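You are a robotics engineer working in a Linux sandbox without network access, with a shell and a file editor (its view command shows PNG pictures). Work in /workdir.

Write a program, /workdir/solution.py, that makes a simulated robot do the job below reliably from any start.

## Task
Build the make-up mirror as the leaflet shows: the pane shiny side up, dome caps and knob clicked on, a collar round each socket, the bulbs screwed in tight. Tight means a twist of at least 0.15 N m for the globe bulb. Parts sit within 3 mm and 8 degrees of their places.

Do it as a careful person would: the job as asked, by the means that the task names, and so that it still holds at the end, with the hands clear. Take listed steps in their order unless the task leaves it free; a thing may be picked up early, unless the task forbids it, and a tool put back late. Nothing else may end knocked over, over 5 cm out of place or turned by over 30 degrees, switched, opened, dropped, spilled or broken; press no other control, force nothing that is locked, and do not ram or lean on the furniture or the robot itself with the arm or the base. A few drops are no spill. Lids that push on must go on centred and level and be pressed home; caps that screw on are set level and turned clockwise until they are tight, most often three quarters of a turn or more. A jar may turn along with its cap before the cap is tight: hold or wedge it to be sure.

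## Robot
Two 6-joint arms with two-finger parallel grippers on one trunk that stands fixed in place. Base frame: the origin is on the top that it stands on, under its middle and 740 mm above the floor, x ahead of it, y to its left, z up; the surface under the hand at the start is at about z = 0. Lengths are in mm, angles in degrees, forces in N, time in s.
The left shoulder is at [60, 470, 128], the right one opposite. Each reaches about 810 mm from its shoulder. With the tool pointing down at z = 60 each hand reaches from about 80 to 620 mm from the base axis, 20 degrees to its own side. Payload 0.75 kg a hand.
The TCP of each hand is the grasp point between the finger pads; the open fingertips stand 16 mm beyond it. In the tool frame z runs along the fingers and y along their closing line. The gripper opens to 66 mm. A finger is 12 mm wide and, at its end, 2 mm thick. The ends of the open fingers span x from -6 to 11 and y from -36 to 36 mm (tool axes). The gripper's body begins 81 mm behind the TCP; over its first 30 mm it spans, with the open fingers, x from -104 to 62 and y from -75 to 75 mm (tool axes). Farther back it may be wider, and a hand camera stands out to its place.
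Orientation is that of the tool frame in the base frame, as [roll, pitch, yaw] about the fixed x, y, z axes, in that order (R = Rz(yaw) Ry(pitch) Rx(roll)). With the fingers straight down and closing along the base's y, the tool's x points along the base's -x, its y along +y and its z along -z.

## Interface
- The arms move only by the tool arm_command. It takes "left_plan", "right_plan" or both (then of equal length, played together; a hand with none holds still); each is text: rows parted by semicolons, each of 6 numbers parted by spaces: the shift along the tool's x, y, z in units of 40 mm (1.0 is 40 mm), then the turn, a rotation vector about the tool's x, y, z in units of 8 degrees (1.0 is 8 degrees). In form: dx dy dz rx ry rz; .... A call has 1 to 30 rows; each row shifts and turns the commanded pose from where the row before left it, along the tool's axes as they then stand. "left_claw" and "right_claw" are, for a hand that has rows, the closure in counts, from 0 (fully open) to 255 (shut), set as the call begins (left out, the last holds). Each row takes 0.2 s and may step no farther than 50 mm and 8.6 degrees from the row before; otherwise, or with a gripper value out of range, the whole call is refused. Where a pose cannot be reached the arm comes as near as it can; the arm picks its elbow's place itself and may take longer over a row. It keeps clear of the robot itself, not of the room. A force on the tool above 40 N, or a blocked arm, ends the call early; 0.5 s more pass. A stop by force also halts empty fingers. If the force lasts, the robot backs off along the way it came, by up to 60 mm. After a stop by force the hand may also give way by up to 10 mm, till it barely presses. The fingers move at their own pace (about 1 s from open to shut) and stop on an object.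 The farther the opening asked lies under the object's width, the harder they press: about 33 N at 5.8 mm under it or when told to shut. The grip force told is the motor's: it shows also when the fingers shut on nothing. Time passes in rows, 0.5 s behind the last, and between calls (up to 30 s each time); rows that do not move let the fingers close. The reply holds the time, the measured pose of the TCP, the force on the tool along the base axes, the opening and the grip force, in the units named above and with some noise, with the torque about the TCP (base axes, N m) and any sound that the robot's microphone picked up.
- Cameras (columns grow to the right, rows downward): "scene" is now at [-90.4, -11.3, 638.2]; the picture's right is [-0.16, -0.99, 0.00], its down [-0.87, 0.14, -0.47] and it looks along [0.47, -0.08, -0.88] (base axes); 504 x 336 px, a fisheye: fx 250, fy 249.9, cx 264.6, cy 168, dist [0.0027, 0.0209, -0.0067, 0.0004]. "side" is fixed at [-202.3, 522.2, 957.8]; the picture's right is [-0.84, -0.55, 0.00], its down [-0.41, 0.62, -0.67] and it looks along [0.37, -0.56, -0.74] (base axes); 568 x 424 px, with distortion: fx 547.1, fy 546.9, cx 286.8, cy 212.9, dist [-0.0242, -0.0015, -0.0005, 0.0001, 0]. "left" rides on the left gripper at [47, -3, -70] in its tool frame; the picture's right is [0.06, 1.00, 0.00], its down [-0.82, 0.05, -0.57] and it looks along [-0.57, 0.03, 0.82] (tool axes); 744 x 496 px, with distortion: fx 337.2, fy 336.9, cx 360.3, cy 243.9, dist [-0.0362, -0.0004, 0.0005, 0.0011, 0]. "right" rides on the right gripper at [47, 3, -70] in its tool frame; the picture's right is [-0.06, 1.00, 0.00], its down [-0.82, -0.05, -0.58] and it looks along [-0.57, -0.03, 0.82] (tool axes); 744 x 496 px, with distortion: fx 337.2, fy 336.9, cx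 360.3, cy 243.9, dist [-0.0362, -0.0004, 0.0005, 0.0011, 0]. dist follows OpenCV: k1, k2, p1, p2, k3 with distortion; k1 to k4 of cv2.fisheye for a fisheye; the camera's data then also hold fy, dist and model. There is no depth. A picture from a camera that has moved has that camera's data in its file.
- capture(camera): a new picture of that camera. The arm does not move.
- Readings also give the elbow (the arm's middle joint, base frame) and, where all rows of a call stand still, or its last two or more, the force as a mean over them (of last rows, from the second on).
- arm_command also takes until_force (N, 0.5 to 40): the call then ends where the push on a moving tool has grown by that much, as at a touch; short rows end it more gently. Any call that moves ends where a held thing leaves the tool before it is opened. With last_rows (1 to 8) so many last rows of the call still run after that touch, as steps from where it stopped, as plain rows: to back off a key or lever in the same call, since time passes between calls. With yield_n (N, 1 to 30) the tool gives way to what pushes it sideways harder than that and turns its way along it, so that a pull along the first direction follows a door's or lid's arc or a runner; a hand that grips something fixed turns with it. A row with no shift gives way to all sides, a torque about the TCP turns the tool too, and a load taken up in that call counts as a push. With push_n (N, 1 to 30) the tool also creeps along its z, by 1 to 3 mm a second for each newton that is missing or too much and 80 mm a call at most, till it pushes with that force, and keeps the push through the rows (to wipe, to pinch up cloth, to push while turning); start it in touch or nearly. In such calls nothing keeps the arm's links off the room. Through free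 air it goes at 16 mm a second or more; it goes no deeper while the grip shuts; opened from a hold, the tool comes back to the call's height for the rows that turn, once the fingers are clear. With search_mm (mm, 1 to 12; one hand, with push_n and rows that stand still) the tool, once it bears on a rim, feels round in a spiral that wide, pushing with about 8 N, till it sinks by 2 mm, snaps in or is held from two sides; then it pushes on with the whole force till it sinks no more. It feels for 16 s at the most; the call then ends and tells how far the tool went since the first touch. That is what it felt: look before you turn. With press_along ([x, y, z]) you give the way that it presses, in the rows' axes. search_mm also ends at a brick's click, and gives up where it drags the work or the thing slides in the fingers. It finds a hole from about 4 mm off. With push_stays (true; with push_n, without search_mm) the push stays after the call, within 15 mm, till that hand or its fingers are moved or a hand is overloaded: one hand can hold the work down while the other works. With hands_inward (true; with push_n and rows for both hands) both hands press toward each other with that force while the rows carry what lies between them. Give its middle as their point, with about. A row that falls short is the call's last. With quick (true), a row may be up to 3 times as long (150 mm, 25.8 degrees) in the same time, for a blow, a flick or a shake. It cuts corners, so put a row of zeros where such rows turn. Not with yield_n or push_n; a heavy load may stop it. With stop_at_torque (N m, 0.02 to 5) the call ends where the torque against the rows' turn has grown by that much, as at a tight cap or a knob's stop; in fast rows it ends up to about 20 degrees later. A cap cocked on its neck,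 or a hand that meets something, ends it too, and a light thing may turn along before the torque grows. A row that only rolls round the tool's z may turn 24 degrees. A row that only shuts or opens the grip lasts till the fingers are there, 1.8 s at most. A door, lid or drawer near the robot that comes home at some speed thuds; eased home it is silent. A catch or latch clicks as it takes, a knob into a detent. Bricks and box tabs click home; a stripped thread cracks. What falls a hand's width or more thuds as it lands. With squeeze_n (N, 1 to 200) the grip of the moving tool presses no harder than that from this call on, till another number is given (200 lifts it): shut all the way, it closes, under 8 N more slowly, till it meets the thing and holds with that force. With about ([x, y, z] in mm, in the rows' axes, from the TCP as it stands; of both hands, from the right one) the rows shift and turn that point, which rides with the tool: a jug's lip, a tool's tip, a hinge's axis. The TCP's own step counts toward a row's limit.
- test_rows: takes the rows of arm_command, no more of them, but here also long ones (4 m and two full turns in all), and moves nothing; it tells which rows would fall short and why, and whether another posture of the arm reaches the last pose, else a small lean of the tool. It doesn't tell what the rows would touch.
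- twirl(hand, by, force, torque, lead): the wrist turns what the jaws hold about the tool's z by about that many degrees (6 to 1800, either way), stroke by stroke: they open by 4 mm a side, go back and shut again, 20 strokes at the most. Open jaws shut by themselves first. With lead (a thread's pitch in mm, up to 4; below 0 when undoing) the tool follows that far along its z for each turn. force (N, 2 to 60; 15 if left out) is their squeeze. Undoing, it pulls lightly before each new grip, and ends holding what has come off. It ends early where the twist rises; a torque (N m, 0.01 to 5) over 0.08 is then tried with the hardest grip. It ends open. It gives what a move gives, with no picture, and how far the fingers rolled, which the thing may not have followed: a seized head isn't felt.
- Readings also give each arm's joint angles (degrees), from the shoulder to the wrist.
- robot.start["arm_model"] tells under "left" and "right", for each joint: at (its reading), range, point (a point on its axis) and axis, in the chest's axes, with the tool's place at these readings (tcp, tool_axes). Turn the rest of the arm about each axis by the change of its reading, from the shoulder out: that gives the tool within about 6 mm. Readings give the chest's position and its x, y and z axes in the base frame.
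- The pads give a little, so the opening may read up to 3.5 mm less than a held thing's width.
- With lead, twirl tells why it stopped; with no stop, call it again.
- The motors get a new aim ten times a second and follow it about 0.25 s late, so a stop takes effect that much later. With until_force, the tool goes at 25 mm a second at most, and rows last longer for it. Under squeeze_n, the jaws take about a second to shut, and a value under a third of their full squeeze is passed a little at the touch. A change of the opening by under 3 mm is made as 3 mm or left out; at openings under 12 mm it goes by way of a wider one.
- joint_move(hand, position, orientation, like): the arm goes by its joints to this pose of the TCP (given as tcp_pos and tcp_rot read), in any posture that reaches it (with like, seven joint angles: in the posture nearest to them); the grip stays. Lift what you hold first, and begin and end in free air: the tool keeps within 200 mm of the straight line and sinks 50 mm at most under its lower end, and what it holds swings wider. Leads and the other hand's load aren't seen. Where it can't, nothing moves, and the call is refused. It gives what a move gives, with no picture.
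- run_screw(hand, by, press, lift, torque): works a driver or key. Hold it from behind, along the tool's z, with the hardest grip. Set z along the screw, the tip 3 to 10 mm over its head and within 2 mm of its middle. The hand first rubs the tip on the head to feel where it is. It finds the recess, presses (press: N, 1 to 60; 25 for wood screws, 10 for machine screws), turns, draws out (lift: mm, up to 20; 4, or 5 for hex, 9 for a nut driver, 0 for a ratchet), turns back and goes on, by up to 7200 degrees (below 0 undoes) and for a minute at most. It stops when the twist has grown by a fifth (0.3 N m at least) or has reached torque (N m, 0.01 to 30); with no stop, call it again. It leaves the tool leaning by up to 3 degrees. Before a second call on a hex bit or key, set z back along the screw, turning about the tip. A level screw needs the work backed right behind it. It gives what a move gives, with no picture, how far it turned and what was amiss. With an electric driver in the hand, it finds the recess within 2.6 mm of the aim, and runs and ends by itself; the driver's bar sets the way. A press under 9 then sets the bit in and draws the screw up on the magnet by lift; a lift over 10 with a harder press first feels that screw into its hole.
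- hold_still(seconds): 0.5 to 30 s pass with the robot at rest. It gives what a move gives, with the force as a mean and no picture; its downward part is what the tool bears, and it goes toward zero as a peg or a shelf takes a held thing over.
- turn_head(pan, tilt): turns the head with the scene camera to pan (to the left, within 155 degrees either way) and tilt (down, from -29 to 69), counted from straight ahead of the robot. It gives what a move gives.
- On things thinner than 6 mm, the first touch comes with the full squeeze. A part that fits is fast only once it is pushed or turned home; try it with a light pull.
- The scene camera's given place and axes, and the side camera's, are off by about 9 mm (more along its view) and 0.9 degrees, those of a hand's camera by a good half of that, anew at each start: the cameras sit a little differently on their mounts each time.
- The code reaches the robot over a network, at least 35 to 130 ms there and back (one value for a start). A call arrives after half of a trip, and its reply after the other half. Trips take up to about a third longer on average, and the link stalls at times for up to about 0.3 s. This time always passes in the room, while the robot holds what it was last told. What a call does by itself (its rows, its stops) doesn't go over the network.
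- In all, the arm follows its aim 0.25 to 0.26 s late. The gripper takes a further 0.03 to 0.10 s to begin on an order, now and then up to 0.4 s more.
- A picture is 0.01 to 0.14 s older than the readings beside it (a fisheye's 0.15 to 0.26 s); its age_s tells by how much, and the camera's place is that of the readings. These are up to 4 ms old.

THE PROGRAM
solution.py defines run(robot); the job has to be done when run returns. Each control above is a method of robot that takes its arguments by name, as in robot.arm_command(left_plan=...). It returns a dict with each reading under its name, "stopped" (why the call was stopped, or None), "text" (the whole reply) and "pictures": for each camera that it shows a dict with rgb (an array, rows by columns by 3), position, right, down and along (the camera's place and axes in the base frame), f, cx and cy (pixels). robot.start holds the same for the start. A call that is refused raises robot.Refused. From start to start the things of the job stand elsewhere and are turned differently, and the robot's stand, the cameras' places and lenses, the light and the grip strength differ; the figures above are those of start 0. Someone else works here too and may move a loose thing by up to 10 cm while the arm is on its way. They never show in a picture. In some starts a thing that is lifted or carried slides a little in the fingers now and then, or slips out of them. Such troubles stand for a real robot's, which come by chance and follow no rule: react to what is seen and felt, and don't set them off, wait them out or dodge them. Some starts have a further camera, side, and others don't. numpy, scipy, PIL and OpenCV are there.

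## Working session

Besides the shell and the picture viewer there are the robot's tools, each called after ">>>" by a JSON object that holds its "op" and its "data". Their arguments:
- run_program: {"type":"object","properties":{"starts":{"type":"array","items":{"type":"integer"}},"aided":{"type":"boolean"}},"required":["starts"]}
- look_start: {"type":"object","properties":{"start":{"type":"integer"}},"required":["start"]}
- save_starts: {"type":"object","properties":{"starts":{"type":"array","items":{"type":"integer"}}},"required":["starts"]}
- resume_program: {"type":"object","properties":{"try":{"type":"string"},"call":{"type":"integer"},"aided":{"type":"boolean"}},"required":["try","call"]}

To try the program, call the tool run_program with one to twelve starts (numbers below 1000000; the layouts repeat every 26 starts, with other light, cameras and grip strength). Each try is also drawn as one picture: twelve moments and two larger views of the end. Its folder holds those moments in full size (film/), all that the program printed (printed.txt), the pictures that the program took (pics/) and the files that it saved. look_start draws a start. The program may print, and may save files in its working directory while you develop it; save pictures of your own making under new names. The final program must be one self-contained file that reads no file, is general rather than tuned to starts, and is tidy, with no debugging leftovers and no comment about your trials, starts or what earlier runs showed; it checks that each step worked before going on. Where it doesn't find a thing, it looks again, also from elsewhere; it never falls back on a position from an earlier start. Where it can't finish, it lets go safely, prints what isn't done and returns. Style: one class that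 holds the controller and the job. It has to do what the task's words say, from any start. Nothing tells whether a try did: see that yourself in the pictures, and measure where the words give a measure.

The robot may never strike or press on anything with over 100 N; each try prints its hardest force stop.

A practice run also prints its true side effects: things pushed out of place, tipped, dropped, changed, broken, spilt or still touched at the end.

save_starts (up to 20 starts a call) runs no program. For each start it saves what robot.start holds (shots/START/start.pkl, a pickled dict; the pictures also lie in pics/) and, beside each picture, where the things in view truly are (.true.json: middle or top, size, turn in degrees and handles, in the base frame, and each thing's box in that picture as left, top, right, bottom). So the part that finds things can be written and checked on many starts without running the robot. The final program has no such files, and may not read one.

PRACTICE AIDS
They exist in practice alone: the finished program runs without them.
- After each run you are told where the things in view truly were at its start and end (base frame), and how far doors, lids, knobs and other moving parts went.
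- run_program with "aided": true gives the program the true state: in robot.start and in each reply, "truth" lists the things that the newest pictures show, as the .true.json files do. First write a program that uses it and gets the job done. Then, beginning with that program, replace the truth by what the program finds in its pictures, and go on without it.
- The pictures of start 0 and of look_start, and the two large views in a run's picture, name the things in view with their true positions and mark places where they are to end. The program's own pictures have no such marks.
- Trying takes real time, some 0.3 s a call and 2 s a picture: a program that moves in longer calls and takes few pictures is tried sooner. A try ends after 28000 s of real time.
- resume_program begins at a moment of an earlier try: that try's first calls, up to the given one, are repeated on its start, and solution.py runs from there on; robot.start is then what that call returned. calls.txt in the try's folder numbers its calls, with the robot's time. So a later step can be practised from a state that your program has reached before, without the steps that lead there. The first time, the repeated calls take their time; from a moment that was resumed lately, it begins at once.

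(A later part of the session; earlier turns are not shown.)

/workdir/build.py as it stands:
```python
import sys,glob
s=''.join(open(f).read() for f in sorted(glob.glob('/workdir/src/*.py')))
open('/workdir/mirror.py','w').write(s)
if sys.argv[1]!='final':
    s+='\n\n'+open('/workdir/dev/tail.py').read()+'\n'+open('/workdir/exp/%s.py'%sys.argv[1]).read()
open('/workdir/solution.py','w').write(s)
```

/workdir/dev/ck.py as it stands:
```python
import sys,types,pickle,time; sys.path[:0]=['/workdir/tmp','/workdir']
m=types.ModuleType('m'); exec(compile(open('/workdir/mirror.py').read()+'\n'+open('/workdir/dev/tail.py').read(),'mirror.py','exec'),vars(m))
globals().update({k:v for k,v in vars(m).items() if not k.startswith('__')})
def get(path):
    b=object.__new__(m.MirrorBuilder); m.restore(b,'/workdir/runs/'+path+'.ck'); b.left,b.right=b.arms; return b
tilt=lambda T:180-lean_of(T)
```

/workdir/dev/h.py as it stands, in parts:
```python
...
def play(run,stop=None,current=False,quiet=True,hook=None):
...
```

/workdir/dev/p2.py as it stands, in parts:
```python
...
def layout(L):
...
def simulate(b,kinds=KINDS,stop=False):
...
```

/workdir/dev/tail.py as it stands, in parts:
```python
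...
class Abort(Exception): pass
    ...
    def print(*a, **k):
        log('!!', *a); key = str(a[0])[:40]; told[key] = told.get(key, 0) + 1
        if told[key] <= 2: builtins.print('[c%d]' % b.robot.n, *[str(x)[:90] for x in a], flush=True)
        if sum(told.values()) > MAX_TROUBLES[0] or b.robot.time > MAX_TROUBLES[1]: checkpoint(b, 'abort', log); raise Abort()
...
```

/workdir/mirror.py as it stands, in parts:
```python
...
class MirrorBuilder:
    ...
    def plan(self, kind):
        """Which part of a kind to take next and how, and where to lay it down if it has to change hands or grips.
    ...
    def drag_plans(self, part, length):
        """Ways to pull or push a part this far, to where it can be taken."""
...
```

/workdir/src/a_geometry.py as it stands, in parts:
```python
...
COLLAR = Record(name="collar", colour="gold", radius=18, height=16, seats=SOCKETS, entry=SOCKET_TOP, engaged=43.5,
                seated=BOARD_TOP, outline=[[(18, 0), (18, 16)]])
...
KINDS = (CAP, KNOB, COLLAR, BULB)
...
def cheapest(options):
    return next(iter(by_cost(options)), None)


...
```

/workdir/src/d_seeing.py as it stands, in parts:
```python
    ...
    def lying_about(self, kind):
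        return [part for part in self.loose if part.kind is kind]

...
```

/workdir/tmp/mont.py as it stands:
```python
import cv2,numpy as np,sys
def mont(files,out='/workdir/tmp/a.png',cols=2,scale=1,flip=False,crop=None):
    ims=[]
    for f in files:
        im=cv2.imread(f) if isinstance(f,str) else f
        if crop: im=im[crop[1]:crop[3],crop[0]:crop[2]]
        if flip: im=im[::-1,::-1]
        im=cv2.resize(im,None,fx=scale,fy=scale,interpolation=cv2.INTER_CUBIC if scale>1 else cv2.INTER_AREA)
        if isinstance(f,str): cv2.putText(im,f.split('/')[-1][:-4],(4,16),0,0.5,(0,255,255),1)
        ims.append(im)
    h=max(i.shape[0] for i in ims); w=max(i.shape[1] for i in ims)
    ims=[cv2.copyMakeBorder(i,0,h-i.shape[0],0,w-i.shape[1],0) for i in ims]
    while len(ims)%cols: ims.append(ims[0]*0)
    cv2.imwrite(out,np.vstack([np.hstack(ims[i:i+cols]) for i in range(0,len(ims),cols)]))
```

```bash
cd /workdir; cat src/f_bulbs.py src/g_pane.py src/z_job.py
```

```text
    # ---- Screwing the bulbs in ----

    def upright(self, arm, point):
        """Joint angles with the fingers round a globe at this point, leaning as little as the reach allows."""
        tools, leans = tool_poses(point, GLOBE_GRIP, range(0, 360, 15), np.arange(-20, 21))
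        q = self.joints(arm, tools)
        leeway = self.leeway(arm, q)[:, :5].min(1)
        q[~(leeway > 1)] = np.nan
        return q[np.where(leeway > 1, abs(leans) - leeway / 100, np.inf).argmin()]

    def screwing_stance(self, part):
        """The arm that can turn a bulb best, and the least and most roll of its wrist for a stroke.

        A leaning hand makes short strokes, over which the slope of its closing line hardly changes.
        """
        rolls, stances = np.arange(-160, 161, 10), []
        for arm in self.arms:
            q = np.c_[np.tile(self.upright(arm, self.seat_pose(part)[:3, 3])[:5], (len(rolls), 1)), rolls]
            free, tools = np.isfinite(self.crowding(arm, q, self.obstacles(skip=part), 58)), self.tool(arm, q)
            slope = np.degrees(tools[:, 2, 1])
            strain = 180 - lean_of(tools[0]) + max(55 - q[0, 2], 0) / 9 + self.effort(arm.q, q).min() / 4
            for i, j in itertools.combinations(range(len(rolls)), 2):
                if j - i > 4 and free[i:j + 1].all() and np.ptp(slope[i:j + 1]) < 4.5:
                    cost = strain + 100 / (j - i)
                    stances.append(Record(cost=cost, arm=arm, least=rolls[i], most=rolls[j]))
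        if not stances:
            raise RuntimeError("no hand has room to turn the bulb")
        return cheapest(stances)

    def measure_globe(self, arm, part):
        """Where the globe of a bulb in a socket is; its height is recorded."""
        view = self.look(arm)
        frame = self.measure_frame(view)
        start = frame @ shift(*SOCKETS[part.seat], part.height)
        seen = best_fit([fit(view, body_traces, lifted(start, up), (2, 2, 4, 0, 0, 0), (10, 6, 3, 2, 2))
                         for up in (0, -4, -8, 4)])
        if seen.share < 0.5 or norm((seen.pose - start)[:2, 3]) > 12:
            self.look_for_bulb(arm, part)
            raise RuntimeError("the bulb is not seen to stand in its socket")
        part.height = carry(inv(frame), seen.pose[:3, 3])[2]
        return seen.pose[:3, 3]

    def look_for_bulb(self, arm, part):
        """See from farther off whether a bulb stands in its socket or has fallen; in doubt it counts as standing."""
        globe = self.seat_pose(part)[:3, 3]
        self.rise(arm, 40)
        view = self.look_at(arm, globe, 300)
        self.unfit(part)
        self.observe(view, True)
        if self.lacks(BULB) and sample(view.masks["white"], project(view, ring(12, globe))[None]).mean() > 0.5:
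            self.fitted.append(part)

    def roll(self, arm, to, step, lead=0, **options):
        turn = to - arm.q[5]
        count = int(abs(turn) / step) + 1
        row = (0, 0, lead * turn / 360 / 40 / count, 0, 0, turn / 8 / count)
        return self.command(arm, [row] * count, **options)

    def tighten(self, arm):
        """Turn on in small steps; true once the bulb resists with the twist that makes it tight."""
        for _ in range(15):
            if arm.q[5] > arm.range[1, 5] - 3:
                break
            reply = self.command(arm, np.array([(0, 0, 0, 0, 0, 1.5 / 8)] + [np.zeros(6)] * 2))
            if -self.tool(arm)[:3, 2] @ reply[arm.name + "_ft_torque"] > TIGHT:
                return True
        return False

    def grip_globe(self, arm, squeeze):
        self.set_fingers(arm, 0, squeeze_n=squeeze)
        self.set_fingers(arm, 0)
        return self.holds(arm, 2 * BULB.radius)

    def screw_in(self, part):
        """Take a bulb that stands in its socket from above, and turn it stroke by stroke until it is tight.

        One that has jammed before it was home is turned back first.
        """
        stance = self.screwing_stance(part)
        arm, first = stance.arm, stance.most if part.tries else stance.least

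        def around(globe):
            return np.r_[self.upright(arm, globe)[:5], first]

        self.park(self.other(arm))
        self.travel(arm, around(self.seat_pose(part)[:3, 3] + (0, 0, HOVER)), OPEN_WIDTH)
        self.settle(arm, self.tool(arm, around(self.measure_globe(arm, part) + (0, 0, 12))), GLOBE_GRIP, 2.5, 4)
        self.settle(arm, self.tool(arm, around(self.measure_globe(arm, part))), GLOBE_GRIP, 0.6, 1.5, BEARING_DOWN)
        if part.tries and self.grip_globe(arm, 25):
            self.roll(arm, stance.least, 12, THREAD_PITCH)
        tight, squeeze = False, 12
        for _ in range(int(1500 / (stance.most - stance.least)) + 2):
            if not self.grip_globe(arm, squeeze):
                break
            if self.roll(arm, stance.most, 12, THREAD_PITCH, stop_at_torque=0.15)["stopped"]:
                tight, squeeze = self.tighten(arm), squeeze + 8
            self.set_fingers(arm, 56)
            if tight:
                break
            self.roll(arm, stance.least, 23)
        self.rise(arm, 30, OPEN_WIDTH)
        self.measure_globe(arm, part)
        self.rise(arm, 25)
        part.done, part.tries = tight and part.height < BULB.seated + 2.5, part.tries + tight
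        if not part.done:
            raise RuntimeError("the bulb is not yet screwed home")

    # ---- The pane ----

    def find_pane(self):
        """Look at the pane from above and fit its outline."""
        expected = self.pane if self.pane is not None else self.rest
        if expected is None:
            self.find_large_things()
            raise RuntimeError("the pane is not to be seen")
        arm = self.nearest_arm(expected[:3, 3])
        self.park(self.other(arm))
        view = self.look_at(arm, expected[:3, 3], 340)
        self.observe(view)
        around = self.hiding(view, map(block_points, self.frame_blocks()[:1]), 1)
        rough = search_from_above(around, 1 - 2 * view.masks["green"], REST_TOP + PANE_THICKNESS, PANE_HALF,
                                  bearing(expected[:3, 0]) + np.arange(-45, 45, 5))[0]
        starts = [M @ pose(spin(2, turn)) for M in (expected, lifted(rough, REST_TOP)) for turn in (0, 90)]
        seen = max((fit(view, pane_traces, start, (20, 20, 1, 0, 0, 5), (24, 16, 10, 6, 4, 2, 2)) for start in starts),
                   key=lambda result: result.count)
        if seen.share < 0.6 or seen.whole < 0.4:
            raise RuntimeError("the pane is not where it was")
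        self.pane = self.rest = seen.pose

    @staticmethod
    def taking_poses(hold, pane):
        """Before the pane, with a finger under its edge, and with the fingers about to close on the tilted pane."""
        edge = pane @ hold.edge
        before, under = (pane_hold(edge @ shift(x, 0, -5), hold.slew, hold.flip, 24, OPEN_WIDTH) for x in (-45, 0))
        return np.array([before, under, pane_hold(hinged(edge, hold.half + 42, 16), hold.slew, hold.flip)])

    def over_pins(self, hold, height):
        """The pane's pose, tilted, with its far holes this high over the standoffs."""
        seat = self.frame @ pose(spin(2, hold.turn), np.r_[PANE_SEAT, STANDOFF_TOP + height])
        return hinged(seat @ hold.edge, hold.span, hold.tilt) @ inv(hold.edge)

    def leaving_poses(self, hold):
        """Openings and tool poses that let the pane's near edge slide down the lower finger."""
        edge = self.frame @ pose(spin(2, hold.turn), np.r_[PANE_SEAT, STANDOFF_TOP]) @ hold.edge
        height = min(hold.span * np.sin(np.radians(hold.tilt)), 29)
        return [(width, pane_hold(edge @ shift(x, 0, z), hold.slew, hold.flip, tilt, width, depth))
                for width, x, z, tilt, depth in ((22, 2, height, 30, 28), (42, 1, 16, 42, 24), (42, -26, 16, 42, 24))]

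    def carrying_way(self, arm, grip, start, end):
        """Joint angles that take the pane up, across and down, clear of things; None if there is no such way."""
        blocks, inward = self.obstacles(skip="pane"), unit((arm.base - end)[:3, 3] * (1, 1, 0))
        for up, back in itertools.product((35, 20, 60), (0, 30, 60)):
            top = max(start[2, 3], end[2, 3]) + up
            above = [lifted(M, top - M[2, 3]) for M in (start, end)]
            corners = [start, above[0]] + [pose(at=back * inward) @ M for M in above if back] + [above[1], end]
            way = np.vstack([self.line(arm, a, b) for a, b in zip(corners, corners[1:])])
            if abs(np.diff(way, axis=0)).max() < 20:
                if self.gaps(arm, way[4:], blocks, PANE_THICKNESS, Record(kind=None, grip=grip)).min() > 3:
                    return way
        return None

    def pane_holds(self, arm, slews, places):
        """Ways to hold the pane by an edge, to lift it off its rest and to lower it on the pins, with their costs."""
        blocks, holds = self.obstacles(skip="pane"), []
        for side, along, slew, flip in itertools.product(range(4), places, slews, (-1, 1)):
            half = PANE_HALF[side % 2]
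            edge = pose(spin(2, 90 * side)) @ shift(-half, along, 0)
            hold = Record(arm=arm, edge=edge, half=half, span=2 * half - 19, slew=slew, flip=flip)
            hold.grip = inv(pane_hold(hold.edge, slew, flip))
            off_balance = abs(hold.grip[0, 3] - 4)
            taking = self.taking_poses(hold, self.pane)
            if off_balance > 45 or np.isnan(self.joints(arm, taking)).any():
                continue
            cost = self.best(arm, taking, blocks, OPEN_WIDTH, up=30).mean() + off_balance / 12 + abs(slew) / 30
            for turn, tilt in itertools.product((0, 180), (10, 13, 16)) if np.isfinite(cost) else []:
                way = Record(**vars(hold), turn=turn, tilt=tilt)
                tool = self.over_pins(way, 7) @ inv(way.grip)
                way.cost = cost + tilt / 3 + self.best(arm, tool[None], blocks, PANE_THICKNESS, up=30)[0]
                for width, tool in self.leaving_poses(way) if np.isfinite(way.cost) else []:
                    way.cost += self.best(arm, tool[None], blocks, width, up=15)[0] / 3
                holds += [way] * int(np.isfinite(way.cost))
        return holds

    def pane_plan(self):
        for slews, places in (range(-45, 46, 15), (0, -20, 20, -38, 38)), (range(-50, 51, 5), range(-48, 49, 8)):
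            holds = [hold for arm in self.arms for hold in self.pane_holds(arm, slews, places)]
            for hold in by_cost(holds):
                ends = self.taking_poses(hold, self.pane)[-1], self.over_pins(hold, 30) @ inv(hold.grip)
                if self.carrying_way(hold.arm, hold.grip, *ends) is not None:
                    return hold
        raise RuntimeError("no way is found to take the pane to the frame")

    def take_pane(self, hold):
        arm = hold.arm
        self.park(self.other(arm))
        self.travel(arm, self.joints(arm, lifted(self.taking_poses(hold, self.pane)[0], 30)), OPEN_WIDTH)
        seen = fit(self.look(arm), pane_traces, self.pane, (3, 3, 2, 0.2, 0.2, 0.7), (14, 8, 4, 2, 2))
        if seen.share < 0.5:
            raise RuntimeError("the pane is not where it was")
        self.pane = self.rest = flat(seen.pose, seen.pose[2, 3])
        before, under, closing = self.taking_poses(hold, self.pane)
        self.settle(arm, before, (0, 0, 0), 3, 1.5)
        self.glide(arm, under, pace=0.25)
        self.settle(arm, closing, (0, 0, 0), 2)
        self.set_fingers(arm, 0, squeeze_n=FULL_SQUEEZE)
        if not self.holds(arm, PANE_THICKNESS):
            self.leave_pane(arm, before, under)
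            raise RuntimeError("the fingers did not close on the pane")
        arm.held, self.pane = Record(kind=None, grip=hold.grip, hold=hold, origin=self.pane, tries=0), None

    def carry_pane(self, arm, goal):
        way = self.carrying_way(arm, arm.held.grip, self.tool(arm), goal)
        if way is None:
            raise RuntimeError("there is no free way to carry the pane")
        self.drive(arm, way, pace=0.4)

    def return_pane(self, arm):
        """Lay the held pane back on its rest."""
        hold = arm.held.hold
        slid = hold.grip @ inv(arm.held.grip)
        before, under, closing = self.taking_poses(hold, self.rest)
        self.park(self.other(arm))
        self.carry_pane(arm, lifted(closing @ slid, 15))
        self.settle(arm, closing @ slid, (0, 0, 0), 3, 2)
        arm.held, self.pane = None, self.rest
        self.leave_pane(arm, before, under)

    def leave_pane(self, arm, before, under):
        self.set_fingers(arm, OPEN_WIDTH)
        self.glide(arm, under, pace=0.2)
        self.glide(arm, before)
        self.rise(arm, 40)

    def measure_pane(self, arm, view):
        """Find the held pane against the frame in the other hand's view; gives its pose."""
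        if not self.holds(arm):
            raise RuntimeError("the pane has slipped out")
        tool, start = self.tool(arm), self.load_pose(arm)
        view = self.hiding(view, [ball(radius, carry(tool, point)) for *point, radius in gripper_balls(arm.width)], 8)
        seen = best_fit([fit(view, pane_traces, start, (8, 8, 4, 0.03, 0.03, 3), reaches, start)
                         for reaches in ((20, 14, 8, 5, 3, 2, 2), (9, 6, 4, 3, 2, 2), (4, 3, 2, 2))])
        if seen.share < 0.45 or seen.whole < 0.3:
            raise RuntimeError("the pane is not seen well in the fingers")
        outline = carry(seen.pose, np.c_[np.sign(HOLES) * PANE_HALF, np.zeros(4)])
        frame = self.measure_frame(view, [outline])
        arm.held.grip = inv(tool) @ self.frame @ inv(frame) @ seen.pose
        return self.load_pose(arm)

    def set_pane(self, arm):
        """Thread the far holes on their pins while the other hand's camera watches, then let the near edge down."""
        hold, watcher = arm.held.hold, self.other(arm)
        self.carry_pane(arm, self.over_pins(hold, 30) @ inv(arm.held.grip))
        far = HOLES[carry(inv(hold.edge), np.c_[HOLES, np.zeros(4)])[:, 0] > hold.half]
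        far = np.c_[far, np.zeros(2)]
        pins = PIN_TOP - STANDOFF_TOP
        self.pane = self.load_pose(arm)
        try:
            view = self.look_at(watcher, carry(self.over_pins(hold, pins), far.mean(0) * 0.5), 300)
        finally:
            self.pane = None
        for height in pins + 10, pins + 3, pins + 3, pins + 3, pins + 3:
            off = carry(self.measure_pane(arm, view), far) - carry(self.over_pins(hold, pins + 3), far)
            if norm(off[:, :2], axis=1).max() < 0.9 and abs(off[:, 2]).max() < 2:
                break
            grip = arm.held.grip
            self.settle(arm, self.over_pins(hold, height) @ inv(grip), carry(grip, far.mean(0)), 0.5, 1)
            view = self.look(watcher)
        for _ in range(2):
            self.glide(arm, self.over_pins(hold, pins - 8) @ inv(arm.held.grip), pace=0.05)
        off = carry(self.measure_pane(arm, self.look(watcher)), far) - carry(self.over_pins(hold, pins), far)
        if norm(off[:, :2], axis=1).max() > 3 or off[:, 2].mean() > -1:
            raise RuntimeError("the pane's holes have missed the pins")
        arm.held, self.pane = None, self.frame @ shift(*PANE_SEAT, STANDOFF_TOP)
        for width, tool in self.leaving_poses(hold):
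            self.set_fingers(arm, width)
            self.glide(arm, tool, pace=0.2)
        self.rise(arm, 40)
        self.park(watcher)

    def inspect_pane(self):
        """Look at the pane on the frame; it is fitted if all its holes are down on their studs."""
        arm = self.nearest_arm(self.pane[:3, 3])
        self.park(self.other(arm))
        view = self.look_at(arm, self.on_frame(PANE_SEAT, STANDOFF_TOP), 330, (60, 70, 50, 80, 40))
        seat = self.measure_frame(view) @ shift(*PANE_SEAT, STANDOFF_TOP)
        down = fit(view, pane_traces, seat, (1, 1, 0, 0, 0, 0.5), (5, 3, 2, 2))
        free = best_fit([fit(view, pane_traces, lifted(seat, up), (4, 4, 6, 3, 3, 2), (14, 8, 5, 3, 2, 2))
                         for up in (0, 7, 14)])
        seen = free if free.count > 1.1 * down.count else down
        if seen.share < 0.55:
            raise RuntimeError("the pane is not seen on the frame")
        holes = np.c_[HOLES, np.zeros(4)]
        if norm(carry(seen.pose, holes) - carry(seat, holes), axis=1).max() > 4:
            raise RuntimeError("the pane is not down on its standoffs")
        self.pane_fitted = True

    def fit_pane(self):
        """Take one step toward fitting the pane."""
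        arm = self.holder()
        if arm and arm.held.tries < 5:
            arm.held.tries += 1
            self.set_pane(arm)
        elif arm:
            self.return_pane(arm)
        elif self.pane is not None and self.pane[2, 3] > STANDOFF_TOP - 5:
            self.inspect_pane()
        else:
            self.find_pane()
            self.take_pane(self.pane_plan())

    # ---- The job ----

    def prepare(self):
        """Find the large things, calibrate both arms and look the table over."""
        for arm in self.arms:
            self.park(arm)
        if not self.left.calibrated:
            self.find_large_things()
        for arm in self.arms:
            if not arm.calibrated:
                self.calibrate(arm)
                if self.rack is not None and arm is self.nearest_arm(self.rack[:3, 3]):
                    self.glance(arm, self.rack[:3, 3], 330)
                self.survey(arm)
                self.park(arm)

    def search(self, places, everywhere):
        """Look for missing parts at these places, and then over the whole table, each time from other sides."""
        turn = (90, -90, 0)[self.searches % 3]
        for place in places:
            arm = self.nearest_arm(place)
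            if self.missing():
                self.glance(arm, place, 330, True, turn if everywhere else None)
        for arm in self.arms if everywhere else []:
            self.survey(arm, True, turn)
        self.searches += everywhere

    def frame_places(self):
        return [self.on_frame((x, 0), BOARD_TOP) for x in (-110, 110)]

    def unfinished(self, kind):
        return len(kind.seats) - sum(part.kind is kind and part.done for part in self.fitted)

    def fit_next(self, kind):
        """Take one step toward fitting all parts of a kind."""
        arm, lay = self.holder(), None
        if arm is None:
            for part in self.fitted:
                if not part.done:
                    return self.finish(part)
            if not self.lying_about(kind) and self.searches < 6:
                self.search(self.frame_places(), True)
            self.look_closer([part for part in self.lying_about(kind)
                              if kind is not BULB and lean_of(part.pose) > 30 and part.doubt > 280])
            plan = self.plan(kind)
            if plan is None:
                self.look_closer(self.lying_about(kind))
                plan = self.plan(kind)
            if plan is None:
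                return self.drag_out(self.lying_about(kind))
            arm, lay = plan.grasp.arm, plan.lay
            if not self.pick(plan.grasp):
                return
        arm.held.tries += 1
        place = None if lay or arm.held.tries > 4 else self.insertion(arm, arm.held, arm.held.grip)
        if place:
            self.insert(arm, place)
        else:
            self.lay_down(arm, lay or self.place_to_lay(arm))

    def finish(self, part):
        if part.kind is BULB:
            return self.screw_in(part)
        point = self.seat_pose(part)[:3, 3]
        arm = self.nearest_arm(point)
        self.park(self.other(arm))
        self.inspect(arm, self.look_at(arm, point, 190, (60, 50, 70, 40)), part)

    def place_to_lay(self, arm):
        held = arm.held
        for lean in self.resting_leans(held.kind, held.grip):
            lay = self.laying_held(arm, self.resting_places(arm, held, lean))
            if lay:
                return lay
        raise RuntimeError("no place is found to lay the %s down" % held.kind.name)

    def put_away(self):
        arm = self.holder()
        if arm.held.kind is None:
            self.return_pane(arm)
        else:
            self.lay_down(arm, self.place_to_lay(arm))

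    def recover(self):
        """After a trouble: see what is still held, get clear, find a frame that has moved, look for what is lost."""
        arm = self.busy
        places = [self.tool(arm)[:3, 3]]
        if arm.held and not self.holds(arm):
            places.append(arm.held.origin[:3, 3])
            arm.held = None
        if places[0][2] < 200:
            self.rise(arm, 40)
        if self.frame_in_doubt:
            self.find_frame_again(self.other(self.holder()) if self.holder() else self.nearest_arm(self.frame[:3, 3]))
        if self.holder() is None and self.right.calibrated:
            self.search([place * (1, 1, 0) for place in places] + self.frame_places(), False)

    def attempt(self, step):
        """Run a step. If it goes wrong, say so and keep later plans away from where the hand was."""
        try:
            step()
            return True
        except (RuntimeError, self.robot.Refused) as trouble:
            print(trouble)
            self.shunned.append(self.tool(self.busy))
            return False

    def persist(self, step, done, tries):
        """Repeat a step until it is done; false if that takes too many tries."""
        for _ in range(tries):
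            if not done() and not self.attempt(step):
                self.attempt(self.recover)
        return done()

    def build(self):
        going = self.persist(self.prepare, lambda: self.right.calibrated, 4)
        going = going and self.persist(self.fit_pane, lambda: self.pane_fitted, 14)
        for kind in KINDS:
            tries = 5 * len(kind.seats) + 12
            going = going and self.persist(partial(self.fit_next, kind), lambda: not self.unfinished(kind), tries)
        self.persist(self.put_away, lambda: self.holder() is None, 3)
        for arm in self.arms:
            self.attempt(lambda: self.park(arm))
        left = ["the pane"] * (not self.pane_fitted) + ["%d %s" % (self.unfinished(kind), kind.name) for kind in KINDS
                                                        if self.unfinished(kind)]
        print("Not fitted: " + ", ".join(left) if left else "The mirror is built.")


def run(robot):
    MirrorBuilder(robot).build()
```

```bash
cd /workdir; python build.py final; export OMP_NUM_THREADS=1; python -c "import solution; print('ok')"; cd dev; cat h.py | head -60; cat p2.py; (time python p2.py 18 1) 2>&1 | tail -30
```

```text
ok
"""harness: b,views = play(run, until=call)  -- replays a run with its own (or the current) code"""
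import sys,types,io,contextlib,re; sys.path.insert(0,'/workdir/dev')
from replay import *
from numpy.linalg import inv,norm
def play(run,stop=None,current=False,quiet=True,hook=None):
    src=open(f'/workdir/runs/{run}/solution.py').read()
    if current: src=open('/workdir/mirror.py').read()+'\n'+(src[src.index('import pickle, time as _time'):] if 'import pickle, time as _time' in src else '')
    m=types.ModuleType('m'); exec(compile(src,'sol','exec'),vars(m)); R=Replay(run,stop); m.Rec=lambda r:r; m.checkpoint=lambda *a:None; import os; os.chdir('/workdir/tmp')
    box=m.Record(views=[],b=None,m=m,R=R)
    look=m.MirrorBuilder.look
    def look2(s,arm,*a,**k):
        v=look(s,arm,*a,**k); box.b=s; v.n=R.n; v.file=R.file; v.arm=arm; v.grip=arm.held and arm.held.grip.copy(); v.frame=s.frame; box.views=box.views[-3:]+[v]; return v
    m.MirrorBuilder.look=look2
    if hook: hook(m,box)
    with contextlib.redirect_stdout(io.StringIO() if quiet else sys.stdout),contextlib.redirect_stderr(io.StringIO() if quiet else sys.stderr):
        try: m.run(R)
        except End as e: box.end=str(e)
    return box
def show(m,v,items,zoom=2,reach=2,around=None,size=300):
    im=cv2.resize(np.clip(v.image[...,::-1]-6,0,255).astype(np.uint8),None,fx=zoom,fy=zoom,interpolation=cv2.INTER_CUBIC)
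    for tr,M in items:
      for points,ahead,away,colour in tr(v,M):
        if not len(points): continue
        at=m.project(v,points,M); normal=m.unit(m.project(v,ahead,M)-at)@[[0,-1],[1,0]]; normal*=np.sign((normal*(m.project(v,away,M)-at)).sum(1))[:,None]
        f,c=m.find_edges(v,at,normal,colour,reach); d=((f-at)*normal).sum(1); free=m.in_view(v,at)
        for a,dd,cc,fr in zip(at,d,c,free):
            if fr: cv2.circle(im,tuple(int(x*zoom+(zoom-1)/2+.5) for x in a),2 if zoom>1 else 1,(255,0,0) if not cc else (0,255,0) if abs(dd)<.9 else (0,0,255),-1)
    if around is not None:
        c=(m.project(v,np.asarray(around,float))*zoom).astype(int); im=im[max(c[1]-size,0):c[1]+size,max(c[0]-size,0):c[0]+size]
    return im
from ck import *
import glob,os,copy
cv2.setNumThreads(1)
np.set_printoptions(precision=1,suppress=True,linewidth=200)
def layout(L):
    for f in sorted(glob.glob('/workdir/runs/0*_start*/step1.ck'),reverse=True):
        r=f.split('/')[-2]
        if int(r[:3])>=17 and int(r.split('start')[1])%26==L:
            b=get(r+'/step1')
            if b.right.calibrated:
                for k,v in vars(m.MirrorBuilder(type('R',(),dict(start=pickle.load(open('/workdir/shots/0/start.pkl','rb'))))())).items():
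                    if not hasattr(b,k): setattr(b,k,v)
                return b
    import p1
    w=p1.world(L); b=object.__new__(m.MirrorBuilder); vars(b).update(vars(w))
    for p in b.loose: p.kind=next(k for k in KINDS if k.name==p.kind.name)
    return b
def simulate(b,kinds=KINDS,stop=False):
    out=''
    b.pane_fitted=True; b.place_frame(b.frame)
    for kind in kinds:
        out+=' |'
        for i in range(16):
            if not b.open_seats(kind) or not any(p.kind is kind for p in b.loose): break
            for a in b.arms: a.q=a.home.copy()
            p=b.plan(kind)
            if p is None:
                out+=' FAIL%s seats%s'%([tuple(map(int,x.pose[:2,3])) for x in b.loose if x.kind is kind],b.open_seats(kind))
                if stop: return out
                break
            g=p.grasp; b.forget(g.part); a=g.arm; a.q=b.joints(a,g.tool)
            if p.lay: b.loose.append(Record(kind=g.part.kind,pose=p.lay.place.pose,doubt=500)); out+=' %s>'%(a.name[0])+('%.0f(%.0f,%.0f)'%(p.cost,*g.part.pose[:2,3]) if p.cost>18 else '')
            else:
                pl=b.insertion(a,g.part,g.grip); r=Record(kind=kind,seat=pl.seat,height=kind.seated,done=True,tries=0); out+=' %s%.0f'%(a.name[0],p.cost)+('(%.0f,%.0f)'%tuple(g.part.pose[:2,3]) if p.cost>14 else ''); b.fitted.append(r)
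                if kind is BULB:
                    try: r.height=99; st=b.screwing_stance(r); t=tilt(b.tool(st.arm,b.upright(st.arm,b.seat_pose(r)[:3,3]))); out+='/%d'%t*bool(t>2)+('' if st.most-st.least==320 else '[%d]'%(st.most-st.least)); r.height=91
                    except RuntimeError: out+='/NOSCREW'
    return out
if __name__=='__main__':
  for s in map(int,sys.argv[1:]):
    b=layout(s); t=time.time(); print('%d n%d'%(s,len(b.loose)),simulate(b),'%.0fs'%(time.time()-t),flush=True)
18 n17  | l1 l2 l2 l3 | l5 | r2 r2 r2 r5 r6 FAIL[(-19, -336)] seats[0] | r2 r2 r5 r> r3 r> r3 r> r5 11s
1 n17  | l1 l1 l4 l7 | l2 | r2 r2 r3 l5 l8 l12 | r> r2 r3 r3 r8 r>30(657,-157) l> l3 r> l4 9s

real	0m20.445s
user	0m19.729s
sys	0m0.237s
```

```bash
cd /workdir/dev; export OMP_NUM_THREADS=1; cat > d44.py <<'E'
from h import *
import time
t=time.time()
box=play('032_start122',current=True,quiet=False)
print(getattr(box,'end',None), box.R.n, time.time()-t)
E
timeout 500 python d44.py 2>&1 | tail -20; cat replay.py
```

```text
[c189] the collar is no longer where it was
[c550] the fingers closed to 65 mm, not on the bulb
[c551] the right arm fell short of its goal
[c551] the right arm fell short of its goal
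None 551 31.08271813392639
import sys,pickle,glob,cv2,numpy as np; sys.path[:0]=['/workdir/tmp','/workdir']
from mont import mont
np.set_printoptions(precision=2,suppress=True,linewidth=200)
def load(run):
    f=open(f'/workdir/runs/{run}/log.pkl','rb'); L=[]
    while True:
        try: L.append(pickle.load(f))
        except EOFError: break
    pics=sorted(glob.glob(f'/workdir/runs/{run}/pics/*.png'),key=lambda p:int(p.split('/')[-1].split('_')[0]))
    n=sum(e[0]=='capture' for e in L); pics=pics[len(pics)-n:]; i=0
    for name,k,r in L:
        if name=='capture': r['file']=pics[i]; i+=1
        if name=='start':
            for p in r.get('pictures',{}).values(): p['rgb']=cv2.imdecode(p['rgb'],1)
    return L
class End(BaseException): pass
class Replay:
    class Refused(Exception): pass
    def __init__(s,run,stop=None): s.L=load(run); s.start=s.L[0][2]; s.n=0; s.time=0; s.pics=0; s.stop=stop
    def __getattr__(s,name):
        def g(**k):
            s.n+=1
            if s.n>=len(s.L) or s.n==s.stop: raise End('end')
            n,kk,r=s.L[s.n]
            if name=='arm_command' and n=='capture': s.n-=1; return s.cmd
            while name=='capture' and n=='arm_command' and s.n+1<len(s.L): s.n+=1; s.cmd=r; n,kk,r=s.L[s.n]
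            if n=='arm_command': s.cmd=r
            if n!=name: raise End(f'diverged at {s.n}: {name} vs {n}')
            if 'refused' in r: raise s.Refused(r['refused'])
            s.time=r.get('time',s.time); s.last=r
            if n=='capture':
                s.pics+=1; s.file=r['file']; c=kk['camera']; return dict(r,pictures={c:dict(r['pictures'][c],rgb=cv2.imread(r['file'])[...,::-1].copy())})
            return r
        return g
def draw(m,view,items,zoom=1,hidden=True):
    im=np.clip(view.image[...,::-1]-6,0,255).astype(np.uint8).copy()
    if hidden: cv2.drawContours(im,cv2.findContours(view.hidden,cv2.RETR_LIST,cv2.CHAIN_APPROX_NONE)[0],-1,(255,0,255),1)
    im=cv2.resize(im,None,fx=zoom,fy=zoom,interpolation=cv2.INTER_CUBIC)
    for traces,M,col in items:
        for t in traces(view,M):
            if len(t[0]):
                for u in m.project(view,t[0],M):
                    if abs(u).max()<2000: cv2.circle(im,tuple(int(round((a*zoom+(zoom-1)/2)*8)) for a in u),8,col,-1,shift=3)
    return im
```

```bash
cd /workdir/dev; export OMP_NUM_THREADS=1; cat > d45.py <<'E'
from p2 import *
b=layout(18); print(simulate(b,kinds=KINDS[:3],stop=True))
parts=b.lying_about(COLLAR)
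for L in 47,100:
    t=time.time(); plan=m.cheapest(plan for part in parts for plan in b.drag_plans(part,L)); print(L, plan and (plan.cost,plan.width,plan.way,plan.arm.name), time.time()-t)
E
timeout 500 python d45.py
```

```text
 | l1 l2 l2 l3 | l5 | r2 r2 r2 r5 r6 FAIL[(-19, -336)] seats[0]
47 (np.float64(26.597457845849853), 66, array([24.3, 49.3,  0. ]), 'right') 0.5340101718902588
100 (np.float64(23.43488333770378), 66, array([89.8, 60. ,  0. ]), 'right') 0.5914757251739502
```

```bash
cd /workdir; python build.py full
```

```text
(no output)
```

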